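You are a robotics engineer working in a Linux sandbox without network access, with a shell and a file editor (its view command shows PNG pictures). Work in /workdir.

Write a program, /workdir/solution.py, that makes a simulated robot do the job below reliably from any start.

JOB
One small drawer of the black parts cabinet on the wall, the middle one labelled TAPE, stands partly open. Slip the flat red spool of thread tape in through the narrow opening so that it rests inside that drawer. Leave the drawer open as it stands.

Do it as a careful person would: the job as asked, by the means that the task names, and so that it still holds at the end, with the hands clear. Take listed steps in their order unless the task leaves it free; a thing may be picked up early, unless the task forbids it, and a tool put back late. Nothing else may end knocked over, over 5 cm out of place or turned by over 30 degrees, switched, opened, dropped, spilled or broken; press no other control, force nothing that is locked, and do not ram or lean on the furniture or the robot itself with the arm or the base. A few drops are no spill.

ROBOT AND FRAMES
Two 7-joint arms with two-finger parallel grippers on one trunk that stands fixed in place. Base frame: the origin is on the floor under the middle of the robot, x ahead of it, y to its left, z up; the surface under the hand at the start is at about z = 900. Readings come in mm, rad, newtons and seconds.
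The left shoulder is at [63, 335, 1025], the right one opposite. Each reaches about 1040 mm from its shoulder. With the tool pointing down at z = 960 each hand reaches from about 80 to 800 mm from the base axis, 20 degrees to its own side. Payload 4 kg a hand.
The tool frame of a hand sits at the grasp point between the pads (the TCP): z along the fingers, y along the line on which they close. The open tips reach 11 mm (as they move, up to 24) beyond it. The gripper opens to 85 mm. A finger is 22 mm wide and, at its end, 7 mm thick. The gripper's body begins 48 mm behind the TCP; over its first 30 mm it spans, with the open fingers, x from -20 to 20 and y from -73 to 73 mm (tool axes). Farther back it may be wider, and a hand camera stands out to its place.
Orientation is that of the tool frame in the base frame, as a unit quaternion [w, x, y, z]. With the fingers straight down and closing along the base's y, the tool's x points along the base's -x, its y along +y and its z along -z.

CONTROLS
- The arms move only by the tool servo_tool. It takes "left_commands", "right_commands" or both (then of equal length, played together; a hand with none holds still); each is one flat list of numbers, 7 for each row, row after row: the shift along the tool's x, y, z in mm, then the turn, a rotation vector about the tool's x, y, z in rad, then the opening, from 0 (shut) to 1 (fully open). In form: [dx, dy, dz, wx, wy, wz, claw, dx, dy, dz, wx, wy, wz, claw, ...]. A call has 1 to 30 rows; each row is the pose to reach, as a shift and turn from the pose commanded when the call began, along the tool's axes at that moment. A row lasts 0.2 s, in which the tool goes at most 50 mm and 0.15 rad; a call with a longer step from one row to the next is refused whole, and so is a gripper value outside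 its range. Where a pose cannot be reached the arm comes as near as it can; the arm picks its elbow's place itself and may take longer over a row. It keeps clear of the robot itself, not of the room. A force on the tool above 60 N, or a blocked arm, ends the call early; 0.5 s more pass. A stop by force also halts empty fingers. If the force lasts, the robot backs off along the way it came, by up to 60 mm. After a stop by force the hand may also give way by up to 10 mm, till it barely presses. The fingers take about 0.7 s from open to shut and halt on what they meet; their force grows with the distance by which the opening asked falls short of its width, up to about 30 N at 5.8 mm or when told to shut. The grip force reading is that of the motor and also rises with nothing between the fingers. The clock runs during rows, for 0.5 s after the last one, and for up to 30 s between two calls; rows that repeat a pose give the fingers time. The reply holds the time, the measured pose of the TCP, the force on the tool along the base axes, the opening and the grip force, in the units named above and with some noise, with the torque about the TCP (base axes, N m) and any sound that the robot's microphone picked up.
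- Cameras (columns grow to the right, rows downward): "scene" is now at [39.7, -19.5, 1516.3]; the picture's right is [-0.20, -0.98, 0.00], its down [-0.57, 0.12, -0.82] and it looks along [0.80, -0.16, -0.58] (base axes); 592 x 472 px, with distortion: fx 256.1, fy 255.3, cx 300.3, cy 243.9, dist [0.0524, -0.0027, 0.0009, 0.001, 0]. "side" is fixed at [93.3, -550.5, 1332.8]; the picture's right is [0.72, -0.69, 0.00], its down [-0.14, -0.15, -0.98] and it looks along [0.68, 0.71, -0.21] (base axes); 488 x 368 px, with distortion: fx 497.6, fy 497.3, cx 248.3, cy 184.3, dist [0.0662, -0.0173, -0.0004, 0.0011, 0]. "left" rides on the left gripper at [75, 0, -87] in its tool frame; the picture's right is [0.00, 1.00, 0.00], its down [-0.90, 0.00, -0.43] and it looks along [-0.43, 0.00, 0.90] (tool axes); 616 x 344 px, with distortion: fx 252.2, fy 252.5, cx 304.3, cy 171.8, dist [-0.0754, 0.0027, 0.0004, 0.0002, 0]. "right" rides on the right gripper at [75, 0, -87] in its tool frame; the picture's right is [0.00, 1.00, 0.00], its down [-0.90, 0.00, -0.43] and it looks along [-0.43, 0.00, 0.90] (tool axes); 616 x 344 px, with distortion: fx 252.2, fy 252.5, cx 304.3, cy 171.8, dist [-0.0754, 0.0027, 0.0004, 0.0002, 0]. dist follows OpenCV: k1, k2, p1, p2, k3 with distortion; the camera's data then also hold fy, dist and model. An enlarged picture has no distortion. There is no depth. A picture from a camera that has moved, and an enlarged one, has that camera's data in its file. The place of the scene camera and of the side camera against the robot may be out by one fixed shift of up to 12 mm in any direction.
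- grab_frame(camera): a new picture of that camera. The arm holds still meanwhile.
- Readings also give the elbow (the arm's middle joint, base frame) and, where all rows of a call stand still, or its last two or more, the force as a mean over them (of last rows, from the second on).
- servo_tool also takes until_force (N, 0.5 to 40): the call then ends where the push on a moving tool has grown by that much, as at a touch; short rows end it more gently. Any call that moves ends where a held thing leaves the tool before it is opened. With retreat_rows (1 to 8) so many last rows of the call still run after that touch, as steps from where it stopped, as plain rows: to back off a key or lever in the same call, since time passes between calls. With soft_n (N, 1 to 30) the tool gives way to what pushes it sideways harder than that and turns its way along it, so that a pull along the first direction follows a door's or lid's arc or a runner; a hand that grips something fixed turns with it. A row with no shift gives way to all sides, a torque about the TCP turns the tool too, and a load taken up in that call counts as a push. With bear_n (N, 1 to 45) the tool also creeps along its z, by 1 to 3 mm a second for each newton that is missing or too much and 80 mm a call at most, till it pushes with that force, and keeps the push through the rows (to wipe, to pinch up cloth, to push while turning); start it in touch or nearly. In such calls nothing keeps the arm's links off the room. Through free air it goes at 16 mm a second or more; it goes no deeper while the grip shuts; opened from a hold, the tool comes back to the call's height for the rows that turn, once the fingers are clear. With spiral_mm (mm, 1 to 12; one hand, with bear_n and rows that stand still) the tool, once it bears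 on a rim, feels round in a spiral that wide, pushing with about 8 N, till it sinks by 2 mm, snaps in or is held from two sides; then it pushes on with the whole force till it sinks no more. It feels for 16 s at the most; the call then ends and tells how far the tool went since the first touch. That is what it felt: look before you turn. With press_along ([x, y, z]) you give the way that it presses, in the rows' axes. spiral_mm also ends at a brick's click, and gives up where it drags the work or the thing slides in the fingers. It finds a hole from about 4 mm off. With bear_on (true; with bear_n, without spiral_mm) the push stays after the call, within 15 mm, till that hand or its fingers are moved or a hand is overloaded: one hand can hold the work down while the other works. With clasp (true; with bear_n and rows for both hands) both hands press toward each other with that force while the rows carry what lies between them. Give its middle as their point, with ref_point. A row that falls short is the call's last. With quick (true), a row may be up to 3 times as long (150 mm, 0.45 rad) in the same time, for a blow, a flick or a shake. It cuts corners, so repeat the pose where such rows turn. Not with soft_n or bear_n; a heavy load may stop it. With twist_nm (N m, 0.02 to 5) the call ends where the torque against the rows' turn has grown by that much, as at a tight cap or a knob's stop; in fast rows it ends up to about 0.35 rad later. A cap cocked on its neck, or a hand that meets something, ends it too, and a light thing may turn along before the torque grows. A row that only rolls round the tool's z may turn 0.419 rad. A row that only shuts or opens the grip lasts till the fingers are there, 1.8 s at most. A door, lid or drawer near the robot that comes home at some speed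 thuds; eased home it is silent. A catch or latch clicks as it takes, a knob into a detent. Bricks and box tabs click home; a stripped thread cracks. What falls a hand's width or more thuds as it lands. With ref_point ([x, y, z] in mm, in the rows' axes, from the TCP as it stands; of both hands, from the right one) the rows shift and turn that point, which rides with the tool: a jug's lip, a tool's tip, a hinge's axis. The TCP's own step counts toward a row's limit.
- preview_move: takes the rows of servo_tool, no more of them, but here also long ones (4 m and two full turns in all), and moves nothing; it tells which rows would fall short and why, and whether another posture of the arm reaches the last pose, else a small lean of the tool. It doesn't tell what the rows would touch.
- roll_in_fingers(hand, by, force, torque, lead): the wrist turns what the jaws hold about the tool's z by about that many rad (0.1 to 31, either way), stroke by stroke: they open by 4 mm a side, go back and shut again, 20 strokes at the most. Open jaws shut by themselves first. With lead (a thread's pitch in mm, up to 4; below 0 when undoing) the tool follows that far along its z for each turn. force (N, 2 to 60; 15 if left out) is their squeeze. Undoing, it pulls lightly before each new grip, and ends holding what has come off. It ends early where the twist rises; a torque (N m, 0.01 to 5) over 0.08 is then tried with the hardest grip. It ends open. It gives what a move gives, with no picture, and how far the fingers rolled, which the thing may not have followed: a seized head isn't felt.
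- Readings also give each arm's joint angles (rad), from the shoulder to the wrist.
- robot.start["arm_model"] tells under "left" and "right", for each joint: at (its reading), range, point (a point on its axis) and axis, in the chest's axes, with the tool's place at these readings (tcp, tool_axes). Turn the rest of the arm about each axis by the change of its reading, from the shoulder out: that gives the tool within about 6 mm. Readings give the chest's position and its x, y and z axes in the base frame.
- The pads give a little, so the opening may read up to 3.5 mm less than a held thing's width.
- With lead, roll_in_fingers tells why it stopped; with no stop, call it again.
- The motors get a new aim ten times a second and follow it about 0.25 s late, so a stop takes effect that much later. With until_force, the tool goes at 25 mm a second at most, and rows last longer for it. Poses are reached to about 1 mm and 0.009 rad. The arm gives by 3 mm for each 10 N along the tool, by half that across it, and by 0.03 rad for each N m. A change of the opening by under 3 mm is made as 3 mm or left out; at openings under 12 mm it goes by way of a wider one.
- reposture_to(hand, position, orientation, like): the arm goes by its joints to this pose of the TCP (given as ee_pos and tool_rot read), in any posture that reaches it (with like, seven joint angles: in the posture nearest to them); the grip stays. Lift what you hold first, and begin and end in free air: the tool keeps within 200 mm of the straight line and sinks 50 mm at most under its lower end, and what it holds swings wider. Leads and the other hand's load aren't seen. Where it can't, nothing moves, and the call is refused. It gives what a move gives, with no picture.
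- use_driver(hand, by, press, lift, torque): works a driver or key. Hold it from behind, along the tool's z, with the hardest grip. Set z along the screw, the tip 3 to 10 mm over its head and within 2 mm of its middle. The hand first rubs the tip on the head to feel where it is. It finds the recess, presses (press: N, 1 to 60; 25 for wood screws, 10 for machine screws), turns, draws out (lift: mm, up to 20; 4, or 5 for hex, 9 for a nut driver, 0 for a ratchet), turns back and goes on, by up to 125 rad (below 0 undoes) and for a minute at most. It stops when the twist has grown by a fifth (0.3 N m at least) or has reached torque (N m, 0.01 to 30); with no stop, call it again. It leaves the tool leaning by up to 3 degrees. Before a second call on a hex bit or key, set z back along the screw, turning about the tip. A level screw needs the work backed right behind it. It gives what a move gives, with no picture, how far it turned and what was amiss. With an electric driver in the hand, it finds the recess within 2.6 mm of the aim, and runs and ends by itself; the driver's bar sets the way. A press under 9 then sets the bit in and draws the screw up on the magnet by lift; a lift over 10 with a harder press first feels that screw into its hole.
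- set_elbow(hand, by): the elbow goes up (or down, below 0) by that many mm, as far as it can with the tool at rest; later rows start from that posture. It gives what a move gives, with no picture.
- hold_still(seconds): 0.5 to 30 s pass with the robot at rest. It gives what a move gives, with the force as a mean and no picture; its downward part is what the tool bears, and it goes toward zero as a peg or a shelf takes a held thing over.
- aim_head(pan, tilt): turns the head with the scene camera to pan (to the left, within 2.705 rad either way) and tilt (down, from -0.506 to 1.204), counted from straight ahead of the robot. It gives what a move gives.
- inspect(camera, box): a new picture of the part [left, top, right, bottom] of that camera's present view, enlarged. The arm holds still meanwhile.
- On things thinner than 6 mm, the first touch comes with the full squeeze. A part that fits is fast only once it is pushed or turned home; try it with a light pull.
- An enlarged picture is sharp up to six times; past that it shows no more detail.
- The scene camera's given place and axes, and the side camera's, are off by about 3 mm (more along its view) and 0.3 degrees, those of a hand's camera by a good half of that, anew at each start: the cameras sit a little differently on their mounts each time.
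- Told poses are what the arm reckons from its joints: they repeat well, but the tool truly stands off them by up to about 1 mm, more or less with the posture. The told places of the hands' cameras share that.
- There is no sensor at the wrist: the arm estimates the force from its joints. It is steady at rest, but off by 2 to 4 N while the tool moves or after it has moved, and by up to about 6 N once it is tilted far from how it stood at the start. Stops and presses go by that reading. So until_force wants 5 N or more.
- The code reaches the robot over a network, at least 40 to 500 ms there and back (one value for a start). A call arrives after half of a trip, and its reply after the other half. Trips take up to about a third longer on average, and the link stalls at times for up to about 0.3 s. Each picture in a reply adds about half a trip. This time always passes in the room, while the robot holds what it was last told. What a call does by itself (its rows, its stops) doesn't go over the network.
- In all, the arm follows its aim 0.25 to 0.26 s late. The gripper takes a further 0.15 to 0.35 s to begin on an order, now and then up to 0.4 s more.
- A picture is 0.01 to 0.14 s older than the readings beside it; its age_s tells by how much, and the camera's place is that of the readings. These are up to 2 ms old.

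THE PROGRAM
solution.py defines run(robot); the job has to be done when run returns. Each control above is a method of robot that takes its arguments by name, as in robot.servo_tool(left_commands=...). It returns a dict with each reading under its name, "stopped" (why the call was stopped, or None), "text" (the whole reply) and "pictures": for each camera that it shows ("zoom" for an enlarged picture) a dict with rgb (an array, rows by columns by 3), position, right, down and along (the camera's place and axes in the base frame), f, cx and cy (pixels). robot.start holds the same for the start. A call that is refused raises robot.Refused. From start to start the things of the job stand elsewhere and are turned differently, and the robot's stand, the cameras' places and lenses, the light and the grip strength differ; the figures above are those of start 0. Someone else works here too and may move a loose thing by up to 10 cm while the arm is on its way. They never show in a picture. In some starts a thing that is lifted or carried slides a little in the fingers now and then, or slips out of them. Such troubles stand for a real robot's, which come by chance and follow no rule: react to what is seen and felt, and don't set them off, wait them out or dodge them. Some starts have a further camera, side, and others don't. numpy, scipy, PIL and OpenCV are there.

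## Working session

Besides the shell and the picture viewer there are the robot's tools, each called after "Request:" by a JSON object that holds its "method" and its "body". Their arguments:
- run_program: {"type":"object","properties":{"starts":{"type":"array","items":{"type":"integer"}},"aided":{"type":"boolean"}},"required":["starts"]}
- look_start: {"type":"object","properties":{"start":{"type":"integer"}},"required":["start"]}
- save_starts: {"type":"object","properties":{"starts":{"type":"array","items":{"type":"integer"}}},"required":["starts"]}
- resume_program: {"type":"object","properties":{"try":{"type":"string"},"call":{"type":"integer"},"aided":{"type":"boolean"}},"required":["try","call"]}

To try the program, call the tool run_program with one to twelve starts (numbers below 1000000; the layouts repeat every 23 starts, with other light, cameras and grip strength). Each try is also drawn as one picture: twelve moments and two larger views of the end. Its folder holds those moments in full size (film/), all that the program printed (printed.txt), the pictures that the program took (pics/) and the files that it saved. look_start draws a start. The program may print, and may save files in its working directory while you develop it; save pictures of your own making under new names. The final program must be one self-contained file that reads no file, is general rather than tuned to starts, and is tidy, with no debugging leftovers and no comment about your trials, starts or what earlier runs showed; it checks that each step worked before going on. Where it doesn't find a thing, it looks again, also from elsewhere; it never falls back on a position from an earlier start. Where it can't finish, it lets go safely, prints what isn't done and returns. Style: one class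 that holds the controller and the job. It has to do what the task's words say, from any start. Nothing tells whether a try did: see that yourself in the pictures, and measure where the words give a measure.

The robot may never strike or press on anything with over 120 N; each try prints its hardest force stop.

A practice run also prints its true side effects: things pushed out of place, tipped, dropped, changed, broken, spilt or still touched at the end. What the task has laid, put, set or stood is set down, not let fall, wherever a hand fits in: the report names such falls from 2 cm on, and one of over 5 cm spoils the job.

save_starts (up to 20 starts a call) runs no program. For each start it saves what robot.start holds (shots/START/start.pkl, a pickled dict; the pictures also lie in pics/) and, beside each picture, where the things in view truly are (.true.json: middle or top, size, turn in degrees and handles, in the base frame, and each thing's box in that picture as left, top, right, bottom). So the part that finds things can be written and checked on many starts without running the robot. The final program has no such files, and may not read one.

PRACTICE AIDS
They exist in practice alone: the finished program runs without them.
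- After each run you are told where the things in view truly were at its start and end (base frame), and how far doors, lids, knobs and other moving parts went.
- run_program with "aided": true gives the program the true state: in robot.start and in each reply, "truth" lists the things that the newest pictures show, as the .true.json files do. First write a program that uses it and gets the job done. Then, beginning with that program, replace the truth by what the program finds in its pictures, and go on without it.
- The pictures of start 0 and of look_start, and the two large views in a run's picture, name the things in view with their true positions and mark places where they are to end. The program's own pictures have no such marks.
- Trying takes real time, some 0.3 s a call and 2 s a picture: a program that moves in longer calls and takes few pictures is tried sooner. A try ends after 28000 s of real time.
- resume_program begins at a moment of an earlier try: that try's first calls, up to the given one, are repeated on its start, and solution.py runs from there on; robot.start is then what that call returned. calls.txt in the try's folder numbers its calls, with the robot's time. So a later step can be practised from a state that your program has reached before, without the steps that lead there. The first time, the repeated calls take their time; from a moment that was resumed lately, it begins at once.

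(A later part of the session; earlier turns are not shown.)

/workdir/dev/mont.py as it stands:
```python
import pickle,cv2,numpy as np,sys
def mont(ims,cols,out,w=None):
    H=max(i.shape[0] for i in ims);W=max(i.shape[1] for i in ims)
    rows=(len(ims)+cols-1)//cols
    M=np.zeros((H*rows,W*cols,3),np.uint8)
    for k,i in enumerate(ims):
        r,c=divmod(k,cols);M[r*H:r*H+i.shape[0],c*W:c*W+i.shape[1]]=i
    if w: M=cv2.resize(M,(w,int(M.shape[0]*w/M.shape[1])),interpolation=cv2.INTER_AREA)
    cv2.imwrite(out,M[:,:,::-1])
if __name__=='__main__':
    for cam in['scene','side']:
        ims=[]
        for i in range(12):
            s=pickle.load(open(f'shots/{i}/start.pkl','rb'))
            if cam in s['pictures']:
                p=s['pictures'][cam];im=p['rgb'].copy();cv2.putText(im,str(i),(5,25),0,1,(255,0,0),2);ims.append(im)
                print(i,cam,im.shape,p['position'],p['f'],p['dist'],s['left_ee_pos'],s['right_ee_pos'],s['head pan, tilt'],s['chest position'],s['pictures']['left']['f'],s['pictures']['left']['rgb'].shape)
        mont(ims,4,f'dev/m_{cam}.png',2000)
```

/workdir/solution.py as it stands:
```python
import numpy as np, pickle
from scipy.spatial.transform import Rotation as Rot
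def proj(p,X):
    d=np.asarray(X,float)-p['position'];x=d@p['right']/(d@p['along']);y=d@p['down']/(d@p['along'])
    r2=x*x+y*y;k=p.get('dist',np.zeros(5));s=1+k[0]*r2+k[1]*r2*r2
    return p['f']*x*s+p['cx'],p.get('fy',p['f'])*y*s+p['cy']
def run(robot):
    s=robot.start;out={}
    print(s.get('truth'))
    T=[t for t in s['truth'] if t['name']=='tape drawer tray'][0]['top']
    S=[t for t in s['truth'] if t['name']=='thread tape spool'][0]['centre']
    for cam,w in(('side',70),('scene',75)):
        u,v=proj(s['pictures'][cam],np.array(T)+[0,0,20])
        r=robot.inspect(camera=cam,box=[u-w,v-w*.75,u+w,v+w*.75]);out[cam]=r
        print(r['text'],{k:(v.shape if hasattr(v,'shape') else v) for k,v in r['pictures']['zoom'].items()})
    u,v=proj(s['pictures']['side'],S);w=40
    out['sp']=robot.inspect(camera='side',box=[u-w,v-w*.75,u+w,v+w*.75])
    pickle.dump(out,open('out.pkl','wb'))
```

Request:
{"method": "run_program", "body": {"starts": [1,5], "aided": true}}

```text
start 1: the program ran to its end; ended at 1 s after 3 calls; force stops 0; side effects: none; picture: runs/002_start1/film.png
truly, at the start (base frame, mm): thread tape spool middle [601.0, 100.0, 907.0], turned -39.0 degrees; tape drawer tray top [853.0, 4.0, 1095.0], turned -90.0 degrees; scrubbing brush middle [510.0, -97.0, 942.0], turned -87.0 degrees; toothbrush middle [585.0, -130.0, 908.0], turned -86.0 degrees
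truly, at the end (base frame, mm): thread tape spool middle [601.0, 100.0, 907.0], turned -39.0 degrees; tape drawer tray top [853.0, 4.0, 1095.0], turned -90.0 degrees; scrubbing brush middle [510.0, -97.0, 942.0], turned -87.0 degrees; toothbrush middle [585.0, -130.0, 908.0], turned -86.0 degrees
[{'name': 'thread tape spool', 'centre': [601.0, 100.0, 907.0], 'size': [54.0, 54.0, 15.0], 'yaw': -39.0, 'tilt': 0, 'foot_top_z': [900.0, 915.0]}, {'name': 'tape drawer tray', 'top': [853.0, 4.0, 1095.0], 'size': [116.0, 100.0], 'yaw': -90.0}, {'name': 'scrubbing brush', 'centre': [510.0, -97.0, 942.0], 'size': [163.0, 63.0, 84.0], 'yaw': -87.0, 'tilt': 0, 'foot_top_z': [900.0, 984.0], 'handles': [[509.0, -87.0, 975.0]]}, {'name': 'toothbrush', 'centre': [585.0, -130.0, 908.0], 'size': [190.0, 15.0, 17.0], 'yaw': -86.0, 'tilt': 0, 'foot_top_z': [900.0, 917.0], 'handles': [[582.0, -92.0, 904.0]]}]
3.54 times; it has an f, cx and cy of its own {'position': (3,), 'right': (3,), 'down': (3,), 'along': (3,), 'f': 1759.4, 'cx': -192.7, 'cy': 130.0, 'age_s': 0.074, 'rgb': (372, 488, 3)}
3.98 times; it has an f, cx and cy of its own {'position': (3,), 'right': (3,), 'down': (3,), 'along': (3,), 'f': 1186.6, 'cx': 507.4, 'cy': 332.9, 'age_s': 0.034, 'rgb': (476, 592, 3)}

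start 5: the program ran to its end; ended at 2 s after 3 calls; force stops 0; side effects: none; picture: runs/002_start5/film.png
truly, at the start (base frame, mm): thread tape spool middle [774.0, 1.0, 907.0], turned 103.0 degrees; tape drawer tray top [903.0, -46.0, 1095.0], turned -90.0 degrees; scrubbing brush middle [560.0, -147.0, 942.0], turned -87.0 degrees
truly, at the end (base frame, mm): thread tape spool middle [774.0, 1.0, 907.0], turned 103.0 degrees; tape drawer tray top [903.0, -46.0, 1095.0], turned -90.0 degrees; scrubbing brush middle [560.0, -147.0, 942.0], turned -87.0 degrees
[{'name': 'thread tape spool', 'centre': [774.0, 1.0, 907.0], 'size': [54.0, 54.0, 15.0], 'yaw': 103.0, 'tilt': 0, 'foot_top_z': [900.0, 915.0]}, {'name': 'tape drawer tray', 'top': [903.0, -46.0, 1095.0], 'size': [116.0, 100.0], 'yaw': -90.0}, {'name': 'scrubbing brush', 'centre': [560.0, -147.0, 942.0], 'size': [163.0, 63.0, 84.0], 'yaw': -87.0, 'tilt': 0, 'foot_top_z': [900.0, 984.0], 'handles': [[559.0, -137.0, 975.0]]}]
3.54 times; it has an f, cx and cy of its own {'position': (3,), 'right': (3,), 'down': (3,), 'along': (3,), 'f': 1760.4, 'cx': -207.5, 'cy': 83.5, 'age_s': 0.118, 'rgb': (372, 488, 3)}
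3.98 times; it has an f, cx and cy of its own {'position': (3,), 'right': (3,), 'down': (3,), 'along': (3,), 'f': 1222.7, 'cx': 106.9, 'cy': 251.4, 'age_s': 0.031, 'rgb': (476, 592, 3)}
```

```bash
cd /workdir; ls -R runs/002_start1; cat runs/002_start1/calls.txt; cat > dev/show.py <<'E'
import sys,cv2,glob
sys.path.insert(0,'/workdir/dev')
from mont import mont
out=sys.argv[1];cols=int(sys.argv[2]);w=int(sys.argv[3])
ims=[]
for f in sys.argv[4:]:
    im=cv2.imread(f)[:,:,::-1].copy();cv2.putText(im,f.split('/')[-3][-9:]+'/'+f.split('/')[-1][:-4] if f.count('/')>1 else f,(3,14),0,.45,(255,0,255),1);ims.append(im)
mont(ims,cols,out,w or None)
E
python3 dev/show.py dev/a.png 3 0 runs/002_start1/pics/*zoom*.png runs/002_start5/pics/*zoom*.png
```

```text
runs/002_start1:
calls.txt
film
film.png
out.pkl
pics
printed.txt
solution.py

runs/002_start1/film:
00_0s.png
01_0s.png
02_0s.png
03_0s.png
04_0s.png
05_0s.png
06_1s.png
07_1s.png
08_1s.png
09_1s.png
10_1s.png
11_1s.png

runs/002_start1/pics:
000_left.json
000_left.png
000_right.json
000_right.png
000_scene.json
000_scene.png
000_side.json
000_side.png
001_zoom.json
001_zoom.png
002_zoom.json
002_zoom.png
003_zoom.json
003_zoom.png
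1 0.1 s inspect
2 0.4 s inspect
3 0.7 s inspect
```

View /workdir/dev/a.png

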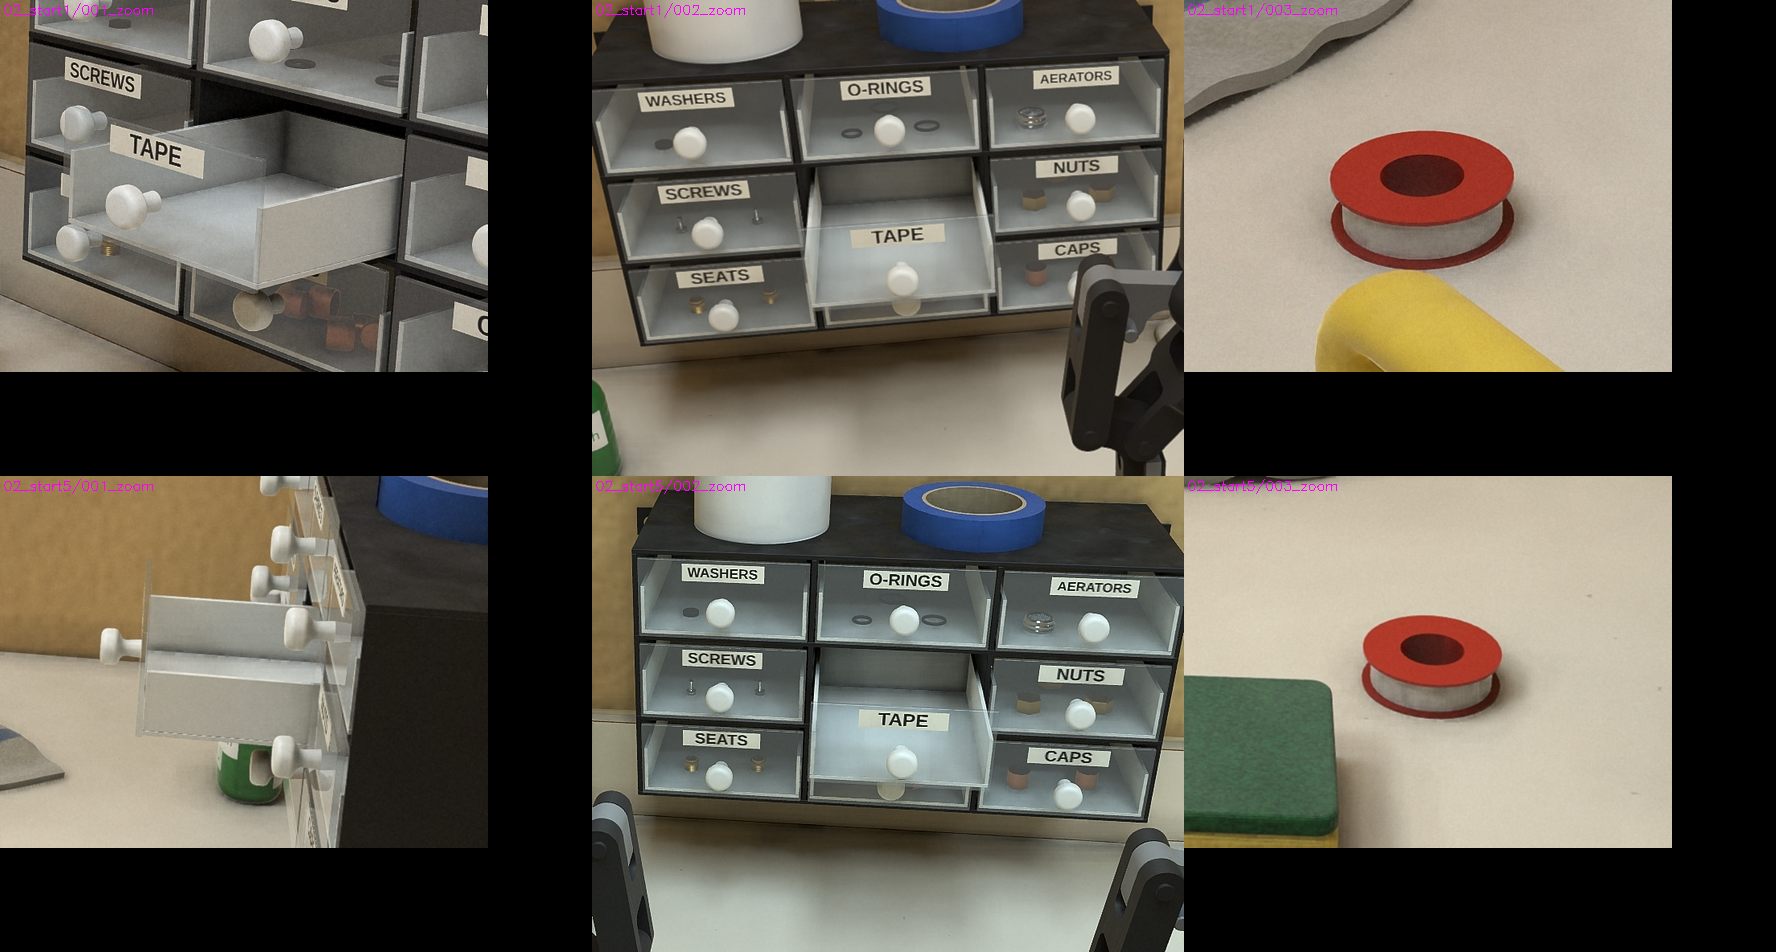

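```bash
cd /workdir; cat > dev/geo.py <<'E'
import json,numpy as np,cv2
def load(f):
    p=json.load(open(f+'.json'));p={k:(np.array(v,float) if isinstance(v,list) else v) for k,v in p.items()};p['rgb']=cv2.imread(f+'.png')[:,:,::-1].copy();return p
def ray(p,u,v):
    K=np.array([[p['f'],0,p['cx']],[0,p.get('fy',p['f']),p['cy']],[0,0,1]])
    x,y=cv2.undistortPoints(np.array([[[u,v]]],float),K,p.get('dist',np.zeros(5)))[0,0]
    d=p['along']+x*p['right']+y*p['down'];return d/np.linalg.norm(d)
def tri(rs):
    A=np.zeros((3,3));b=np.zeros(3)
    for o,d in rs:
        M=np.eye(3)-np.outer(d,d);A+=M;b+=M@o
    X=np.linalg.solve(A,b);return X,[round(float(np.linalg.norm(np.cross(X-o,d))),1) for o,d in rs]
def proj(p,X):
    d=np.asarray(X,float)-p['position'];x=d@p['right']/(d@p['along']);y=d@p['down']/(d@p['along'])
    r2=x*x+y*y;k=p.get('dist',np.zeros(5));s=1+k[0]*r2+k[1]*r2*r2
    return np.stack([p['f']*x*s+p['cx'],p.get('fy',p['f'])*y*s+p['cy']],-1)
E
cat > dev/t1.py <<'E'
from geo import *
np.set_printoptions(precision=1,suppress=True)
C=[(load('runs/002_start1/pics/001_zoom'),[853,4,1095],(0,0)),(load('runs/002_start1/pics/002_zoom'),[853,4,1095],(592,0)),(load('runs/002_start5/pics/001_zoom'),[903,-46,1095],(0,476)),(load('runs/002_start5/pics/002_zoom'),[903,-46,1095],(592,476))]
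P={'tapeknob':[(123,207),(902,283),(102,647),(902,765)],'oring':[(267,41),(889,132),(272,544),(904,621)],'screws':[(74,123),(707,235),(252,583),(719,699)],
'nuts':[None,(1081,207),(286,629),(1080,716)],'caps':[None,None,(273,757),(1068,797)],
'fbr':[(259,291),(996,293),(137,736),(990,788)],'ftr':[(265,158),(995,214),(143,632),(1000,709)],'ftl':[(70,122),(803,228),(147,561),(808,702)],'swr':[(262,209),None,(147,671),None],'swr_b':[(400,177),None,(322,683),None],'cab_tr':[None,(1168,50),(367,605),None]}
for k,v in P.items():
    print(k,*tri([(c[0]['position']-c[1],ray(c[0],q[0]-c[2][0],q[1]-c[2][1])) for c,q in zip(C,v) if q]))
E
PYTHONPATH=dev python3 dev/t1.py
```

```text
Traceback (most recent call last):
  File "/workdir/dev/t1.py", line 1, in <module>
    from geo import *
  File "/workdir/dev/geo.py", line 1, in <module>
    import json,numpy as np,cv2
ModuleNotFoundError: No module named 'cv2'
```

```bash
cd /workdir; echo $PYTHONPATH; python3 dev/t1.py
```

```text
tapeknob [-88.1  -6.2  25.4] [3.4, 4.4, 1.9, 2.1]
oring [ 6.4 -6.2 97.5] [3.3, 4.6, 1.9, 2.8]
screws [  6.1 132.5  25.9] [4.2, 5.0, 2.1, 2.4]
nuts [  -8.1 -136.    55.1] [18.8, 40.7, 23.0]
caps [  -4.7 -128.8  -10.3] [29.5, 29.5]
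fbr [-63.7 -72.5  -2.7] [2.9, 4.0, 1.7, 2.2]
ftr [-65.1 -73.1  61.8] [3.6, 4.8, 2.4, 2.5]
ftl [-63.8  59.4  57.8] [8.3, 8.2, 2.7, 3.6]
swr [-58.9 -63.1  33.9] [0.8, 0.8]
swr_b [ 38.1 -64.6  35.1] [1.1, 1.1]
cab_tr [  36.9 -220.8  139.8] [0.2, 0.2]
```

```bash
cd /workdir; cat > dev/base.py <<'E'
import numpy as np, pickle, cv2
from scipy.spatial.transform import Rotation as Rot
np.set_printoptions(precision=2,suppress=True)
def proj(p,X):
    d=np.asarray(X,float)-p['position'];x=d@p['right']/(d@p['along']);y=d@p['down']/(d@p['along'])
    r2=x*x+y*y;k=p.get('dist',np.zeros(5));s=1+k[0]*r2+k[1]*r2*r2
    return p['f']*x*s+p['cx'],p.get('fy',p['f'])*y*s+p['cy']
def ori(pitch,yaw=0,roll=0):
    R0=np.array([[0,0,1],[0,-1,0],[1,0,0.]])
    return Rot.from_euler('ZYX',[yaw,pitch,roll],degrees=True).as_matrix()@R0
class B:
    def __init__(s,robot):
        s.r=robot;s.st=dict(robot.start);s.claw={'left':1.,'right':1.}
    def pose(s,h):
        q=s.st[h+'_tool_rot'];return np.array(s.st[h+'_ee_pos']),Rot.from_quat([*q[1:],q[0]]).as_matrix()
    def upd(s,r):
        s.st.update(r);return r
    def move(s,h,p,R,step=40,turn=.13,claw=None,**kw):
        if claw is not None:s.claw[h]=claw
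        for _ in range(4):
            p0,R0=s.pose(h);d=R0.T@(np.asarray(p,float)-p0);w=Rot.from_matrix(R0.T@R).as_rotvec()
            n=int(max(1,np.ceil(np.linalg.norm(d)/step),np.ceil(np.linalg.norm(w)/turn)))
            rows=[[*(d*k/n),*(w*k/n),s.claw[h]] for k in range(1,n+1)]
            rows=(rows+[rows[-1]])[:30]
            r=s.upd(s.r.servo_tool(**{h+'_commands':[float(x) for q in rows for x in q]},**kw))
            if n<=30 or r['stopped']:break
        p1,R1=s.pose(h)
        print(h,'at',p1,'err',round(np.linalg.norm(p1-p),1),round(Rot.from_matrix(R1.T@R).magnitude(),3),r['stopped'],s.st[h+'_joint angles'],s.st[h+'_elbow'],s.st[h+'_contact_force'],s.st[h+'_opening'])
        return r
    def grab(s,c):
        return s.r.grab_frame(camera=c)['pictures'][c]
    def zoom(s,c,X,w,p=None):
        p=p or s.grab(c);u,v=proj(p,X);H,W=p['rgb'].shape[:2];h=w*H/W
        u=np.clip(u,w,W-w);v=np.clip(v,h,H-h)
        return s.r.inspect(camera=c,box=[float(u-w),float(v-h),float(u+w),float(v+h)])['pictures']['zoom']
E
cat > dev/e2.py <<'E'
def run(robot):
    b=B(robot);s=robot.start
    T=np.array([t for t in s['truth'] if t['name']=='tape drawer tray'][0]['top'])
    p,R=b.pose('left');r=b.move('left',[330,300,1280],R);print(r['text'],list(r['pictures']))
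    b.move('right',[450,-150,1260],ori(70,0,90))
    b.move('right',[550,-150,1260],ori(40,10,0))
    for off,o in(([-200,0,90],(15,0)),([-170,-150,90],(15,45)),([-170,100,90],(15,-25)),([-130,0,130],(35,5)),([-200,-20,-40],(-10,10))):
        b.move('right',T+off,ori(*o))
        p=b.grab('right');b.zoom('right',T+[-20,0,45],130,p)
    # gripper silhouette seen from the left hand
    b.move('right',[650,-120,1150],ori(0,0))
    R=Rot.from_euler('x',-60,degrees=True).as_matrix()@Rot.from_euler('z',90,degrees=True).as_matrix()@np.diag([-1.,1,-1])
    b.move('left',[560,100,1130],R)
    p=b.grab('left');b.zoom('left',[570,-120,1150],150,p)
    b.move('right',[650,-120,1150],ori(0,0,-20),claw=54/85)
    p=b.grab('left');b.zoom('left',[570,-120,1165],150,p);b.grab('right');print(b.pose('right'))
    b.zoom('side',[570,-120,1165],120)
    b.move('right',[650,-120,1150],ori(0,0,70),claw=54/85)
    p=b.grab('left');b.zoom('left',[570,-120,1150],150,p);print(b.pose('right'))
    b.zoom('side',[570,-120,1165],120)
E
cat dev/base.py dev/e2.py > solution.py; python3 -c "
exec(open('dev/base.py').read())
print(ori(70,0,90)); R0=np.diag([-1.,1,-1]); print(Rot.from_matrix(R0.T@ori(70,0,90)).as_rotvec())
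print(Rot.from_euler('x',-60,degrees=True).as_matrix()@Rot.from_euler('z',90,degrees=True).as_matrix()@np.diag([-1.,1,-1]))"
```

```text
[[ 0.   -0.94  0.34]
 [-1.   -0.   -0.  ]
 [ 0.   -0.34 -0.94]]
[ 0.27 -0.27 -1.55]
[[-0.   -1.    0.  ]
 [-0.5   0.   -0.87]
 [ 0.87 -0.   -0.5 ]]
```

```bash
cd /workdir; sed -i 's/ori(70,0,90)/ori(70,0,-90)/' dev/e2.py; cat dev/base.py dev/e2.py > solution.py
```

```text
(no output)
```

Request:
{"method": "run_program", "body": {"starts": [5], "aided": true}}

```text
start 5: the program ran to its end; ended at 47 s after 33 calls; force stops 0; side effects: none; picture: runs/003_start5/film.png
truly, at the start (base frame, mm): thread tape spool middle [774.0, 1.0, 907.0], turned 103.0 degrees; tape drawer tray top [903.0, -46.0, 1095.0], turned -90.0 degrees; scrubbing brush middle [560.0, -147.0, 942.0], turned -87.0 degrees
truly, at the end (base frame, mm): thread tape spool middle [774.0, 1.0, 907.0], turned 103.0 degrees; tape drawer tray top [903.0, -46.0, 1095.0], turned -90.0 degrees; scrubbing brush middle [560.0, -147.0, 942.0], turned -87.0 degrees; sponge middle [715.0, -110.0, 916.0]; toothbrush middle [635.0, -180.0, 908.0], turned -86.0 degrees; sink stopper middle [725.0, -215.0, 913.0], turned -90.0 degrees; tape drawer middle [910.0, -46.0, 1107.0], slid to 95.0 (shut 0.0, open 115.0); rag middle [642.0, 254.0, 912.0], its own corners [[659.0, 289.0, 903.0], [788.0, 221.0, 903.0], [553.0, 124.0, 907.0], [543.0, 377.0, 908.0]], 63% lying open; spare aerator middle [974.0, -156.0, 1171.0], turned -90.0 degrees; compression nut middle [974.0, -156.0, 1100.0], turned -90.0 degrees; copper elbow middle [971.0, -71.0, 1031.0], turned 130.0 degrees; compression nut middle [980.0, -214.0, 1100.0], turned -70.0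 degrees; copper end cap middle [974.0, -156.0, 1030.0], turned -90.0 degrees; aerators drawer middle [1005.0, -186.0, 1179.0], slid to 0.0 (shut 0.0, open 115.0); copper end cap middle [980.0, -214.0, 1030.0], turned -90.0 degrees; nuts drawer middle [1005.0, -186.0, 1107.0], slid to 0.0 (shut 0.0, open 115.0)
truly, parts that move: tape drawer slides from 0 (shut) to 115 (open) mm: 95 at the start, 95 to 95 on the way, 95 at the end; o-rings drawer slides from 0 (shut) to 115 (open) mm: 0 at the start, 0 to 0 on the way, 0 at the end; aerators drawer slides from 0 (shut) to 115 (open) mm: 0 at the start, 0 to 0 on the way, 0 at the end; washers drawer slides from 0 (shut) to 115 (open) mm: 0 at the start, 0 to 0 on the way, 0 at the end; elbows drawer slides from 0 (shut) to 115 (open) mm: 0 at the start, 0 to 0 on the way, 0 at the end; nuts drawer slides from 0 (shut) to 115 (open) mm: 0 at the start, 0 to 0 on the way, 0 at the end; screws drawer slides from 0 (shut) to 115 (open) mm: 0 at the start, 0 to 0 on the way, 0 at the end; soap dispenser pump slides from 0 (shut) to 13 (open) mm: -0 at the start, -0 to -0 on the way, -0 at the end
t_joint angles: [0.194, -0.024, 0.086, 1.119, 0.0, 2.046, 3.035]
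left_elbow: [52.0, 337.1, 1445.0]
right_ee_pos: [345.9, -147.0, 1254.4]
right_tool_rot: [0.001, 0.0, 1.0, 0.0]
right_contact_force: [-0.2, -1.2, -0.9]
right_wrist_torque: [0.06, 0.09, 0.05]
right_opening: 85.2
right_grasp_force: 0.0
right_joint angles: [0.506, 0.119, -0.073, 1.056, 0.01, 1.965, 2.566]
right_elbow: [106.0, -311.0, 1443.1]
left joints allow a turn about the tool's z of: [0.0, -6.109]
chest position: [0.0, 0.1, 1024.8]
chest axes: [[1.0, 0.0001, 0.0], [-0.0001, 1.0, 0.0], [0.0, 0.0, 1.0]]
head pan, tilt: [0.106, 0.468] []
right at [ 449.8 -149.6 1259.6] err 0.6 0.003 None [0.567, 0.098, 0.009, 1.124, 0.182, 1.621, 1.049] [97.9, -311.9, 1444.0] [-1.8, 1.1, -0.2] 85.2
right at [ 550.  -150.  1260.3] err 0.3 0.005 None [0.468, -0.054, -0.021, 1.581, 0.337, 0.792, -0.445] [42.0, -344.9, 1445.0] [-2.2, 1.7, -0.2] 85.2
right at [ 703.   -46.5 1184.1] err 1.0 0.005 None [0.686, 0.41, -0.002, 1.639, 1.744, 0.674, -2.002] [193.0, -227.9, 1411.0] [-2.5, 1.8, -1.5] 85.2
right at [ 732.6 -196.9 1185.4] err 1.1 0.004 None [-0.864, 0.883, -1.398, 1.543, 3.081, -0.251, -2.173] [259.9, -581.0, 1296.9] [-4.0, 2.0, 1.5] 85.2
right at [ 733.7   54.3 1184.3] err 1.0 0.008 None [0.778, 0.955, -0.417, 0.689, 1.651, 1.466, -1.578] [308.2, -93.9, 1269.9] [-2.1, 0.6, -0.9] 85.2
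right at [ 772.5  -45.7 1225.9] err 1.1 0.006 None [0.148, 0.667, -0.874, 0.951, 1.21, 1.028, -0.904] [313.9, -300.0, 1359.2] [-2.0, 1.0, -1.5] 85.2
right at [ 702.1  -65.4 1054.9] err 1.1 0.005 None [0.188, 0.939, -0.525, 2.002, 2.909, 1.602, -2.667] [393.0, -273.0, 1276.0] [-3.6, 0.5, 0.9] 85.2
right at [ 649.8 -120.3 1150.3] err 0.5 0.003 None [0.122, 0.531, -0.709, 2.096, 2.405, 1.326, -2.478] [269.2, -311.0, 1390.1] [-4.2, 1.3, -0.2] 85.2
left at [ 560.7  101.2 1129.5] err 1.5 0.008 None [-0.265, 0.538, -0.305, 1.395, -0.918, 1.361, 1.833] [264.9, 391.1, 1386.8] [-0.3, -1.1, 0.2] 85.2
right at [ 650.4 -120.7 1150.9] err 1.2 0.003 None [0.176, 0.508, -0.627, 2.098, 2.402, 1.295, -2.166] [259.0, -301.1, 1394.0] [-3.2, -0.1, 1.0] 54.4
(array([ 650.4, -120.7, 1150.9]), array([[ 0.  , -0.  ,  1.  ],
       [ 0.34, -0.94, -0.  ],
       [ 0.94,  0.34, -0.  ]]))
right at [ 650.3 -119.8 1149.5] err 0.6 0.005 None [-0.197, 1.091, -1.538, 2.086, 2.658, 1.82, -3.06] [421.1, -414.1, 1225.1] [-2.9, 1.6, 2.7] 54.4
(array([ 650.3, -119.8, 1149.5]), array([[-0.  , -0.  ,  1.  ],
       [-0.94, -0.34, -0.  ],
       [ 0.34, -0.94, -0.  ]]))
```

```bash
cd /workdir; head -30 runs/003_start5/printed.txt; ls runs/003_start5/pics/*.png; python3 dev/show.py dev/a.png 3 0 $(ls runs/003_start5/pics/*.png | tail -n +5)
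```

```text
left at [ 329.   300.2 1280.1] err 1.0 0.003 None [0.194, -0.024, 0.086, 1.119, 0.0, 2.046, 3.035] [52.0, 337.1, 1445.0] [-0.4, 0.1, -0.9] 85.2
clock: 1.9
left_ee_pos: [329.0, 300.2, 1280.1]
left_tool_rot: [0.001, 0.0, 1.0, -0.001]
left_contact_force: [-0.4, 0.1, -0.9]
left_wrist_torque: [-0.04, -0.08, 0.11]
left_opening: 85.2
left_grasp_force: 0.1
left_joint angles: [0.194, -0.024, 0.086, 1.119, 0.0, 2.046, 3.035]
left_elbow: [52.0, 337.1, 1445.0]
right_ee_pos: [345.9, -147.0, 1254.4]
right_tool_rot: [0.001, 0.0, 1.0, 0.0]
right_contact_force: [-0.2, -1.2, -0.9]
right_wrist_torque: [0.06, 0.09, 0.05]
right_opening: 85.2
right_grasp_force: 0.0
right_joint angles: [0.506, 0.119, -0.073, 1.056, 0.01, 1.965, 2.566]
right_elbow: [106.0, -311.0, 1443.1]
left joints allow a turn about the tool's z of: [0.0, -6.109]
chest position: [0.0, 0.1, 1024.8]
chest axes: [[1.0, 0.0001, 0.0], [-0.0001, 1.0, 0.0], [0.0, 0.0, 1.0]]
head pan, tilt: [0.106, 0.468] []
right at [ 449.8 -149.6 1259.6] err 0.6 0.003 None [0.567, 0.098, 0.009, 1.124, 0.182, 1.621, 1.049] [97.9, -311.9, 1444.0] [-1.8, 1.1, -0.2] 85.2
right at [ 550.  -150.  1260.3] err 0.3 0.005 None [0.468, -0.054, -0.021, 1.581, 0.337, 0.792, -0.445] [42.0, -344.9, 1445.0] [-2.2, 1.7, -0.2] 85.2
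right at [ 703.   -46.5 1184.1] err 1.0 0.005 None [0.686, 0.41, -0.002, 1.639, 1.744, 0.674, -2.002] [193.0, -227.9, 1411.0] [-2.5, 1.8, -1.5] 85.2
right at [ 732.6 -196.9 1185.4] err 1.1 0.004 None [-0.864, 0.883, -1.398, 1.543, 3.081, -0.251, -2.173] [259.9, -581.0, 1296.9] [-4.0, 2.0, 1.5] 85.2
right at [ 733.7   54.3 1184.3] err 1.0 0.008 None [0.778, 0.955, -0.417, 0.689, 1.651, 1.466, -1.578] [308.2, -93.9, 1269.9] [-2.1, 0.6, -0.9] 85.2
right at [ 772.5  -45.7 1225.9] err 1.1 0.006 None [0.148, 0.667, -0.874, 0.951, 1.21, 1.028, -0.904] [313.9, -300.0, 1359.2] [-2.0, 1.0, -1.5] 85.2
right at [ 702.1  -65.4 1054.9] err 1.1 0.005 None [0.188, 0.939, -0.525, 2.002, 2.909, 1.602, -2.667] [393.0, -273.0, 1276.0] [-3.6, 0.5, 0.9] 85.2
right at [ 649.8 -120.3 1150.3] err 0.5 0.003 None [0.122, 0.531, -0.709, 2.096, 2.405, 1.326, -2.478] [269.2, -311.0, 1390.1] [-4.2, 1.3, -0.2] 85.2
runs/003_start5/pics/000_left.png
runs/003_start5/pics/000_right.png
runs/003_start5/pics/000_scene.png
runs/003_start5/pics/000_side.png
runs/003_start5/pics/007_right.png
runs/003_start5/pics/008_zoom.png
runs/003_start5/pics/010_right.png
runs/003_start5/pics/011_zoom.png
runs/003_start5/pics/014_right.png
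runs/003_start5/pics/015_zoom.png
runs/003_start5/pics/018_right.png
runs/003_start5/pics/019_zoom.png
runs/003_start5/pics/021_right.png
runs/003_start5/pics/022_zoom.png
runs/003_start5/pics/027_left.png
runs/003_start5/pics/028_zoom.png
runs/003_start5/pics/030_left.png
runs/003_start5/pics/031_zoom.png
runs/003_start5/pics/032_right.png
runs/003_start5/pics/033_side.png
runs/003_start5/pics/034_zoom.png
runs/003_start5/pics/037_left.png
runs/003_start5/pics/038_zoom.png
runs/003_start5/pics/039_side.png
runs/003_start5/pics/041_zoom.png
```

View /workdir/dev/a.png

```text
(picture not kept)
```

View /workdir/runs/003_start5/film.png

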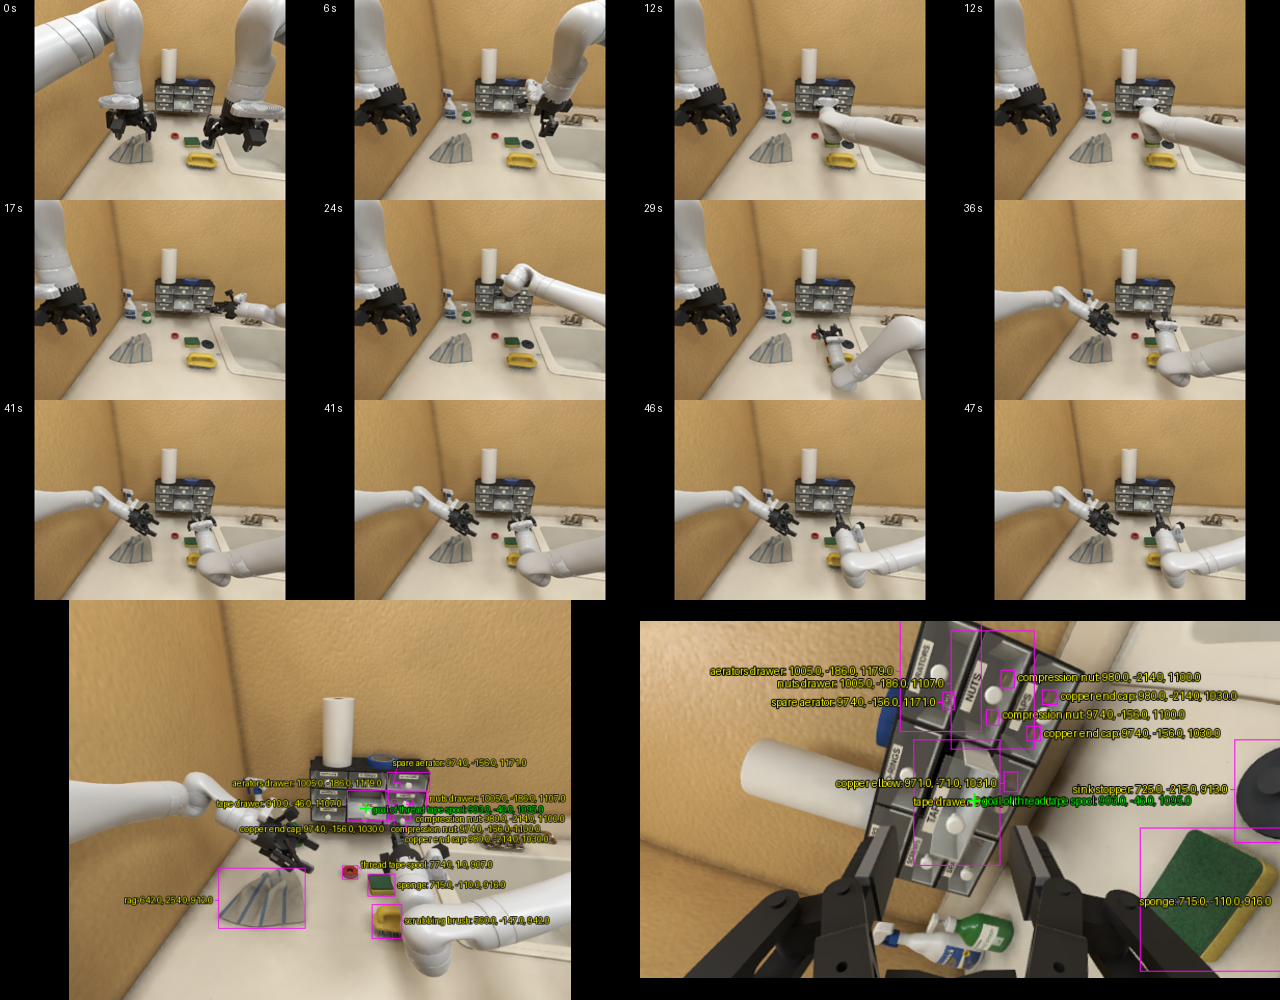

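```bash
cd /workdir; cat > dev/t2.py <<'E'
from geo import *
np.set_printoptions(precision=1,suppress=True)
T=np.array([903,-46,1095.]);k=1848/1624
def at(name,col,row):
    return load('runs/003_start5/pics/'+name),(616*col,372*row)
C=[at('008_zoom',1,0),at('011_zoom',0,1),at('015_zoom',2,1),at('019_zoom',1,2),at('022_zoom',0,3)]
P={'tapeknob':[(809,263),(186,554),(1415,578),None,(243,1174)],'oring':[(809,37),(305,380),(1326,364),(816,675),(273,1047)],
'lab_tl':[(740,181),(172,470),(1363,515),(721,874),(181,1099)],'lab_tr':[(879,181),(248,511),(1452,489),(881,885),(324,1095)],'lab_br':[(877,205),(248,531),(1450,509),(876,901),(324,1129)],
'ftl':[(669,175),(151,452),(1261,556),(637,859),(108,1094)],'ftr':[(951,175),(305,531),(1490,474),(970,885),(410,1086)],
'back_l_top':[(733,80),(316,424),None,None,None],'back_l_bot':[(737,129),(319,460),None,None,(207,1219)],'back_r_bot':[(885,129),None,(1340,447),None,(367,1219)],'back_r_top':[(889,80),None,(1345,408),None,None]}
for n,v in P.items():
    print(n,*tri([(c[0]['position']-T,ray(c[0],q[0]*k-c[1][0],q[1]*k-c[1][1])) for c,q in zip(C,v) if q]))
from mont import mont
def box(a,b):
    import itertools
    V=np.array(list(itertools.product(*zip(a,b))),float)
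    return [(V[i],V[j]) for i in range(8) for j in range(i) if bin(i^j).count('1')==1]
E_=box((-60,-66,-3),(-57,66,61))+box((-57,-60,0),(72,60,36))+box((35,-66,69),(38,66,133))
ims=[]
for p,_ in C[:4]:
    im=cv2.resize(p['rgb'],None,fx=1.6,fy=1.6,interpolation=cv2.INTER_CUBIC)
    for a,b in E_:
        q=((proj(p,np.array([a,b])+T))*1.6-.5)*16;q=q.astype(int)
        cv2.line(im,tuple(q[0]),tuple(q[1]),(0,255,0),1,cv2.LINE_AA,4)
    ims.append(im)
mont(ims,2,'dev/a.png')
E
python3 dev/t2.py
```

```text
tapeknob [-86.2   0.8  26.8] [1.0, 0.2, 1.8, 0.9]
oring [ 9.2  1.4 98.8] [0.3, 0.3, 1.6, 0.7, 0.9]
lab_tl [-69.9  30.3  61.5] [2.3, 1.4, 7.1, 4.2, 3.5]
lab_tr [-65.8 -30.5  58.7] [0.4, 1.0, 0.2, 1.0, 0.4]
lab_br [-66.6 -30.8  46.3] [0.6, 0.8, 1.2, 0.4, 1.0]
ftl [-62.4  68.3  58. ] [2.0, 4.7, 8.1, 1.9, 5.1]
ftr [-61.2 -64.5  59.1] [0.6, 0.5, 5.3, 2.2, 3.4]
back_l_top [87.2 56.2 42. ] [3.1, 3.1]
back_l_bot [102.5  63.4  -0.1] [3.6, 1.8, 3.2]
back_r_bot [100.5 -60.1   0.7] [3.2, 2.1, 1.8]
back_r_top [ 80.8 -53.   45.2] [2.6, 2.6]
```

View /workdir/dev/a.png

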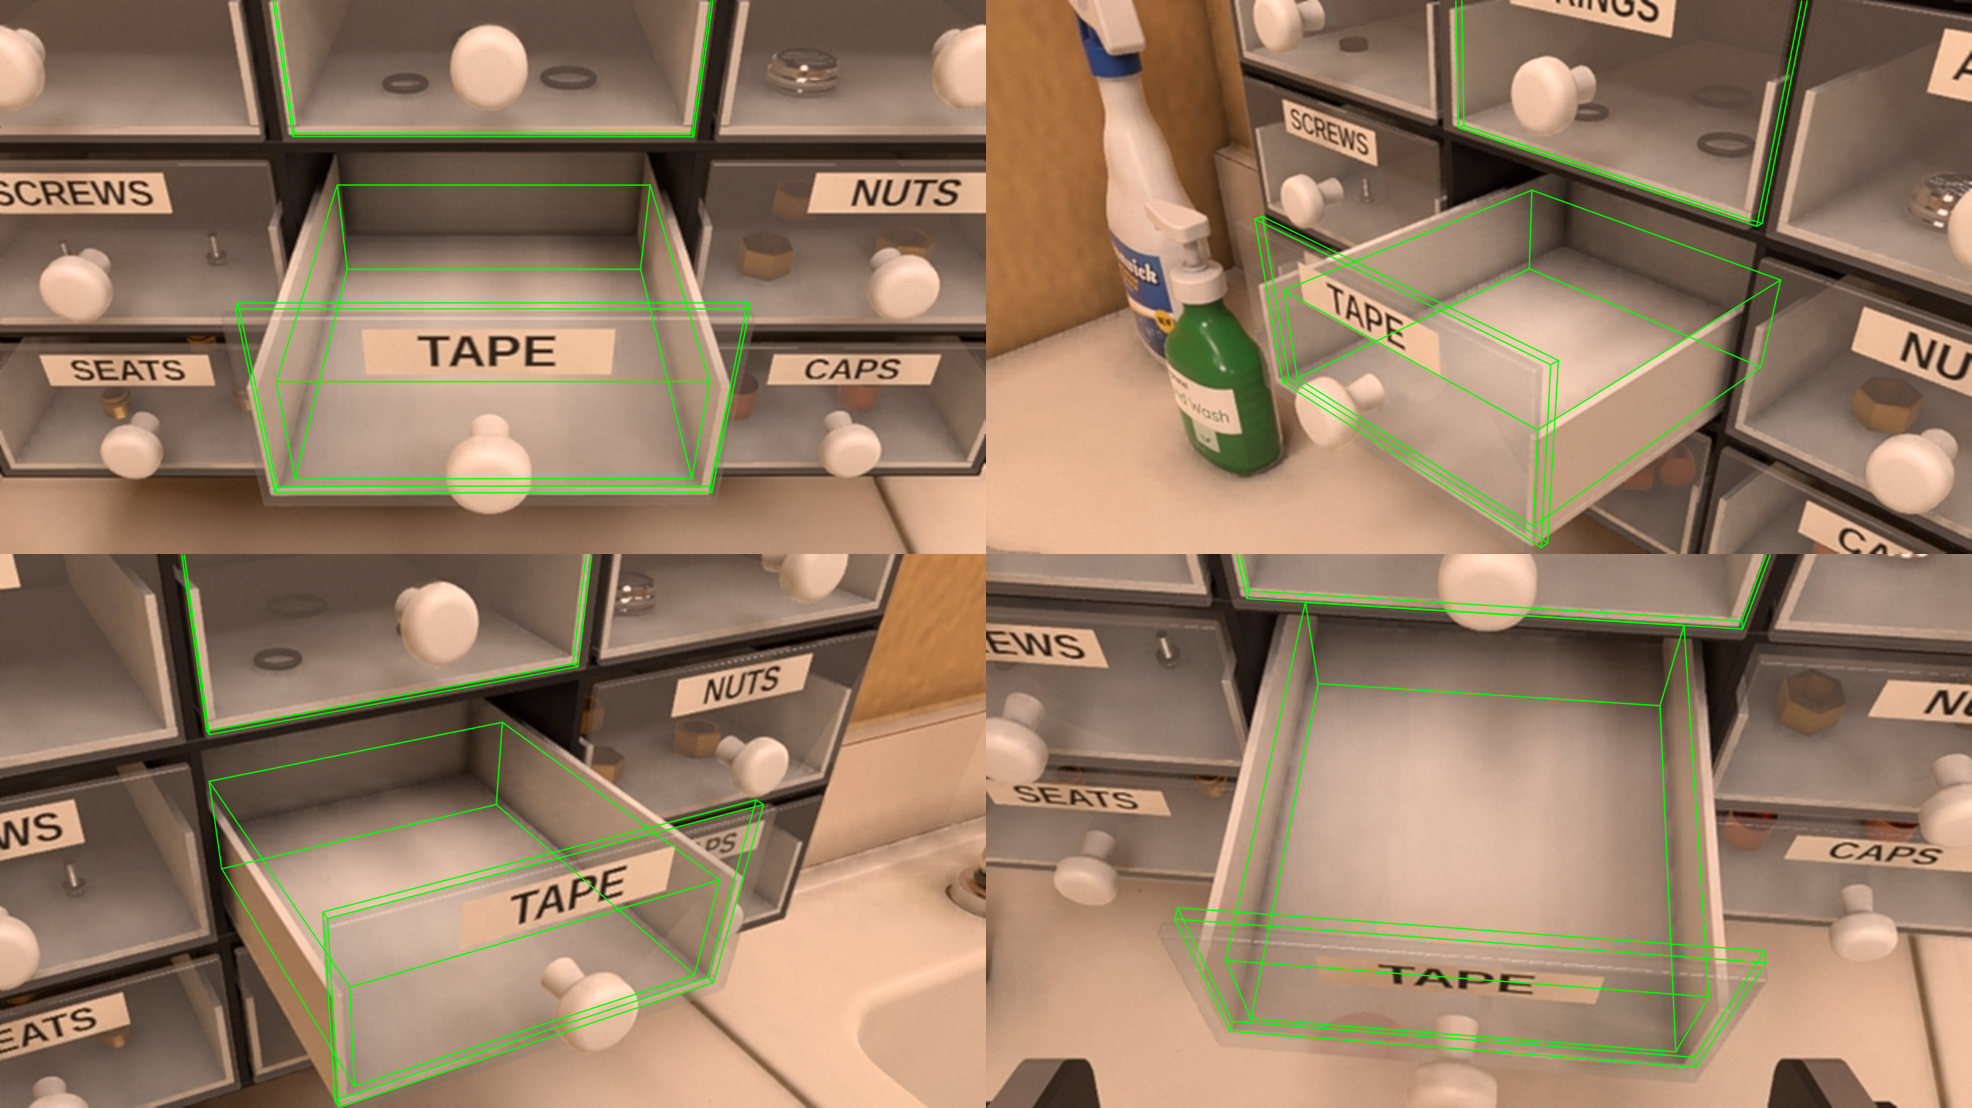

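```bash
cd /workdir; cat >> dev/geo.py <<'E'
import itertools
def box(a,b):
    V=np.array(list(itertools.product(*zip(a,b))),float)
    return [(V[i],V[j]) for i in range(8) for j in range(i) if bin(i^j).count('1')==1]
def circ(c,a,b,r,n=24):
    t=np.linspace(0,2*np.pi,n+1);P=np.array(c,float)+r*(np.outer(np.cos(t),a)+np.outer(np.sin(t),b));return list(zip(P[:-1],P[1:]))
def draw(p,E_,T=np.zeros(3),R=np.eye(3),k=1.6,crop=None):
    im=cv2.resize(p['rgb'],None,fx=k,fy=k,interpolation=cv2.INTER_CUBIC)
    for a,b in E_:
        q=((proj(p,np.array([a,b])@R.T+T))*k-.5)*16;q=q.astype(int)
        cv2.line(im,tuple(q[0]),tuple(q[1]),(0,255,0),1,cv2.LINE_AA,4)
    if crop: im=im[int(crop[1]*k):int(crop[3]*k),int(crop[0]*k):int(crop[2]*k)]
    return im
E
cat > dev/e3.py <<'E'
def run(robot):
    b=B(robot);s=robot.start;out=[]
    p,R=b.pose('left');r=b.move('left',[330,280,1280],R)
    b.move('right',[450,-150,1260],ori(70,0,-90))
    b.move('right',[550,-150,1260],ori(40,10,0))
    b.move('right',[680,-170,1200],ori(0,0))
    R=Rot.from_euler('x',-60,degrees=True).as_matrix()@Rot.from_euler('z',90,degrees=True).as_matrix()@np.diag([-1.,1,-1])
    b.move('left',[590,80,1250],R)
    for roll,claw in((38,1),(38,54/85),(-10,54/85),(-52,54/85),(-52,1),(85,64/85)):
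        b.move('right',[680,-170,1160],ori(0,0,-roll),claw=claw);b.upd(robot.hold_still(seconds=.5))
        z=b.zoom('left',[610,-170,1160],110);z2=b.zoom('side',[610,-170,1160],70)
        out.append((b.pose('right'),b.st['right_opening'],z,z2))
    pickle.dump(out,open('out.pkl','wb'))
E
cat dev/base.py dev/e3.py > solution.py
```

```text
(no output)
```

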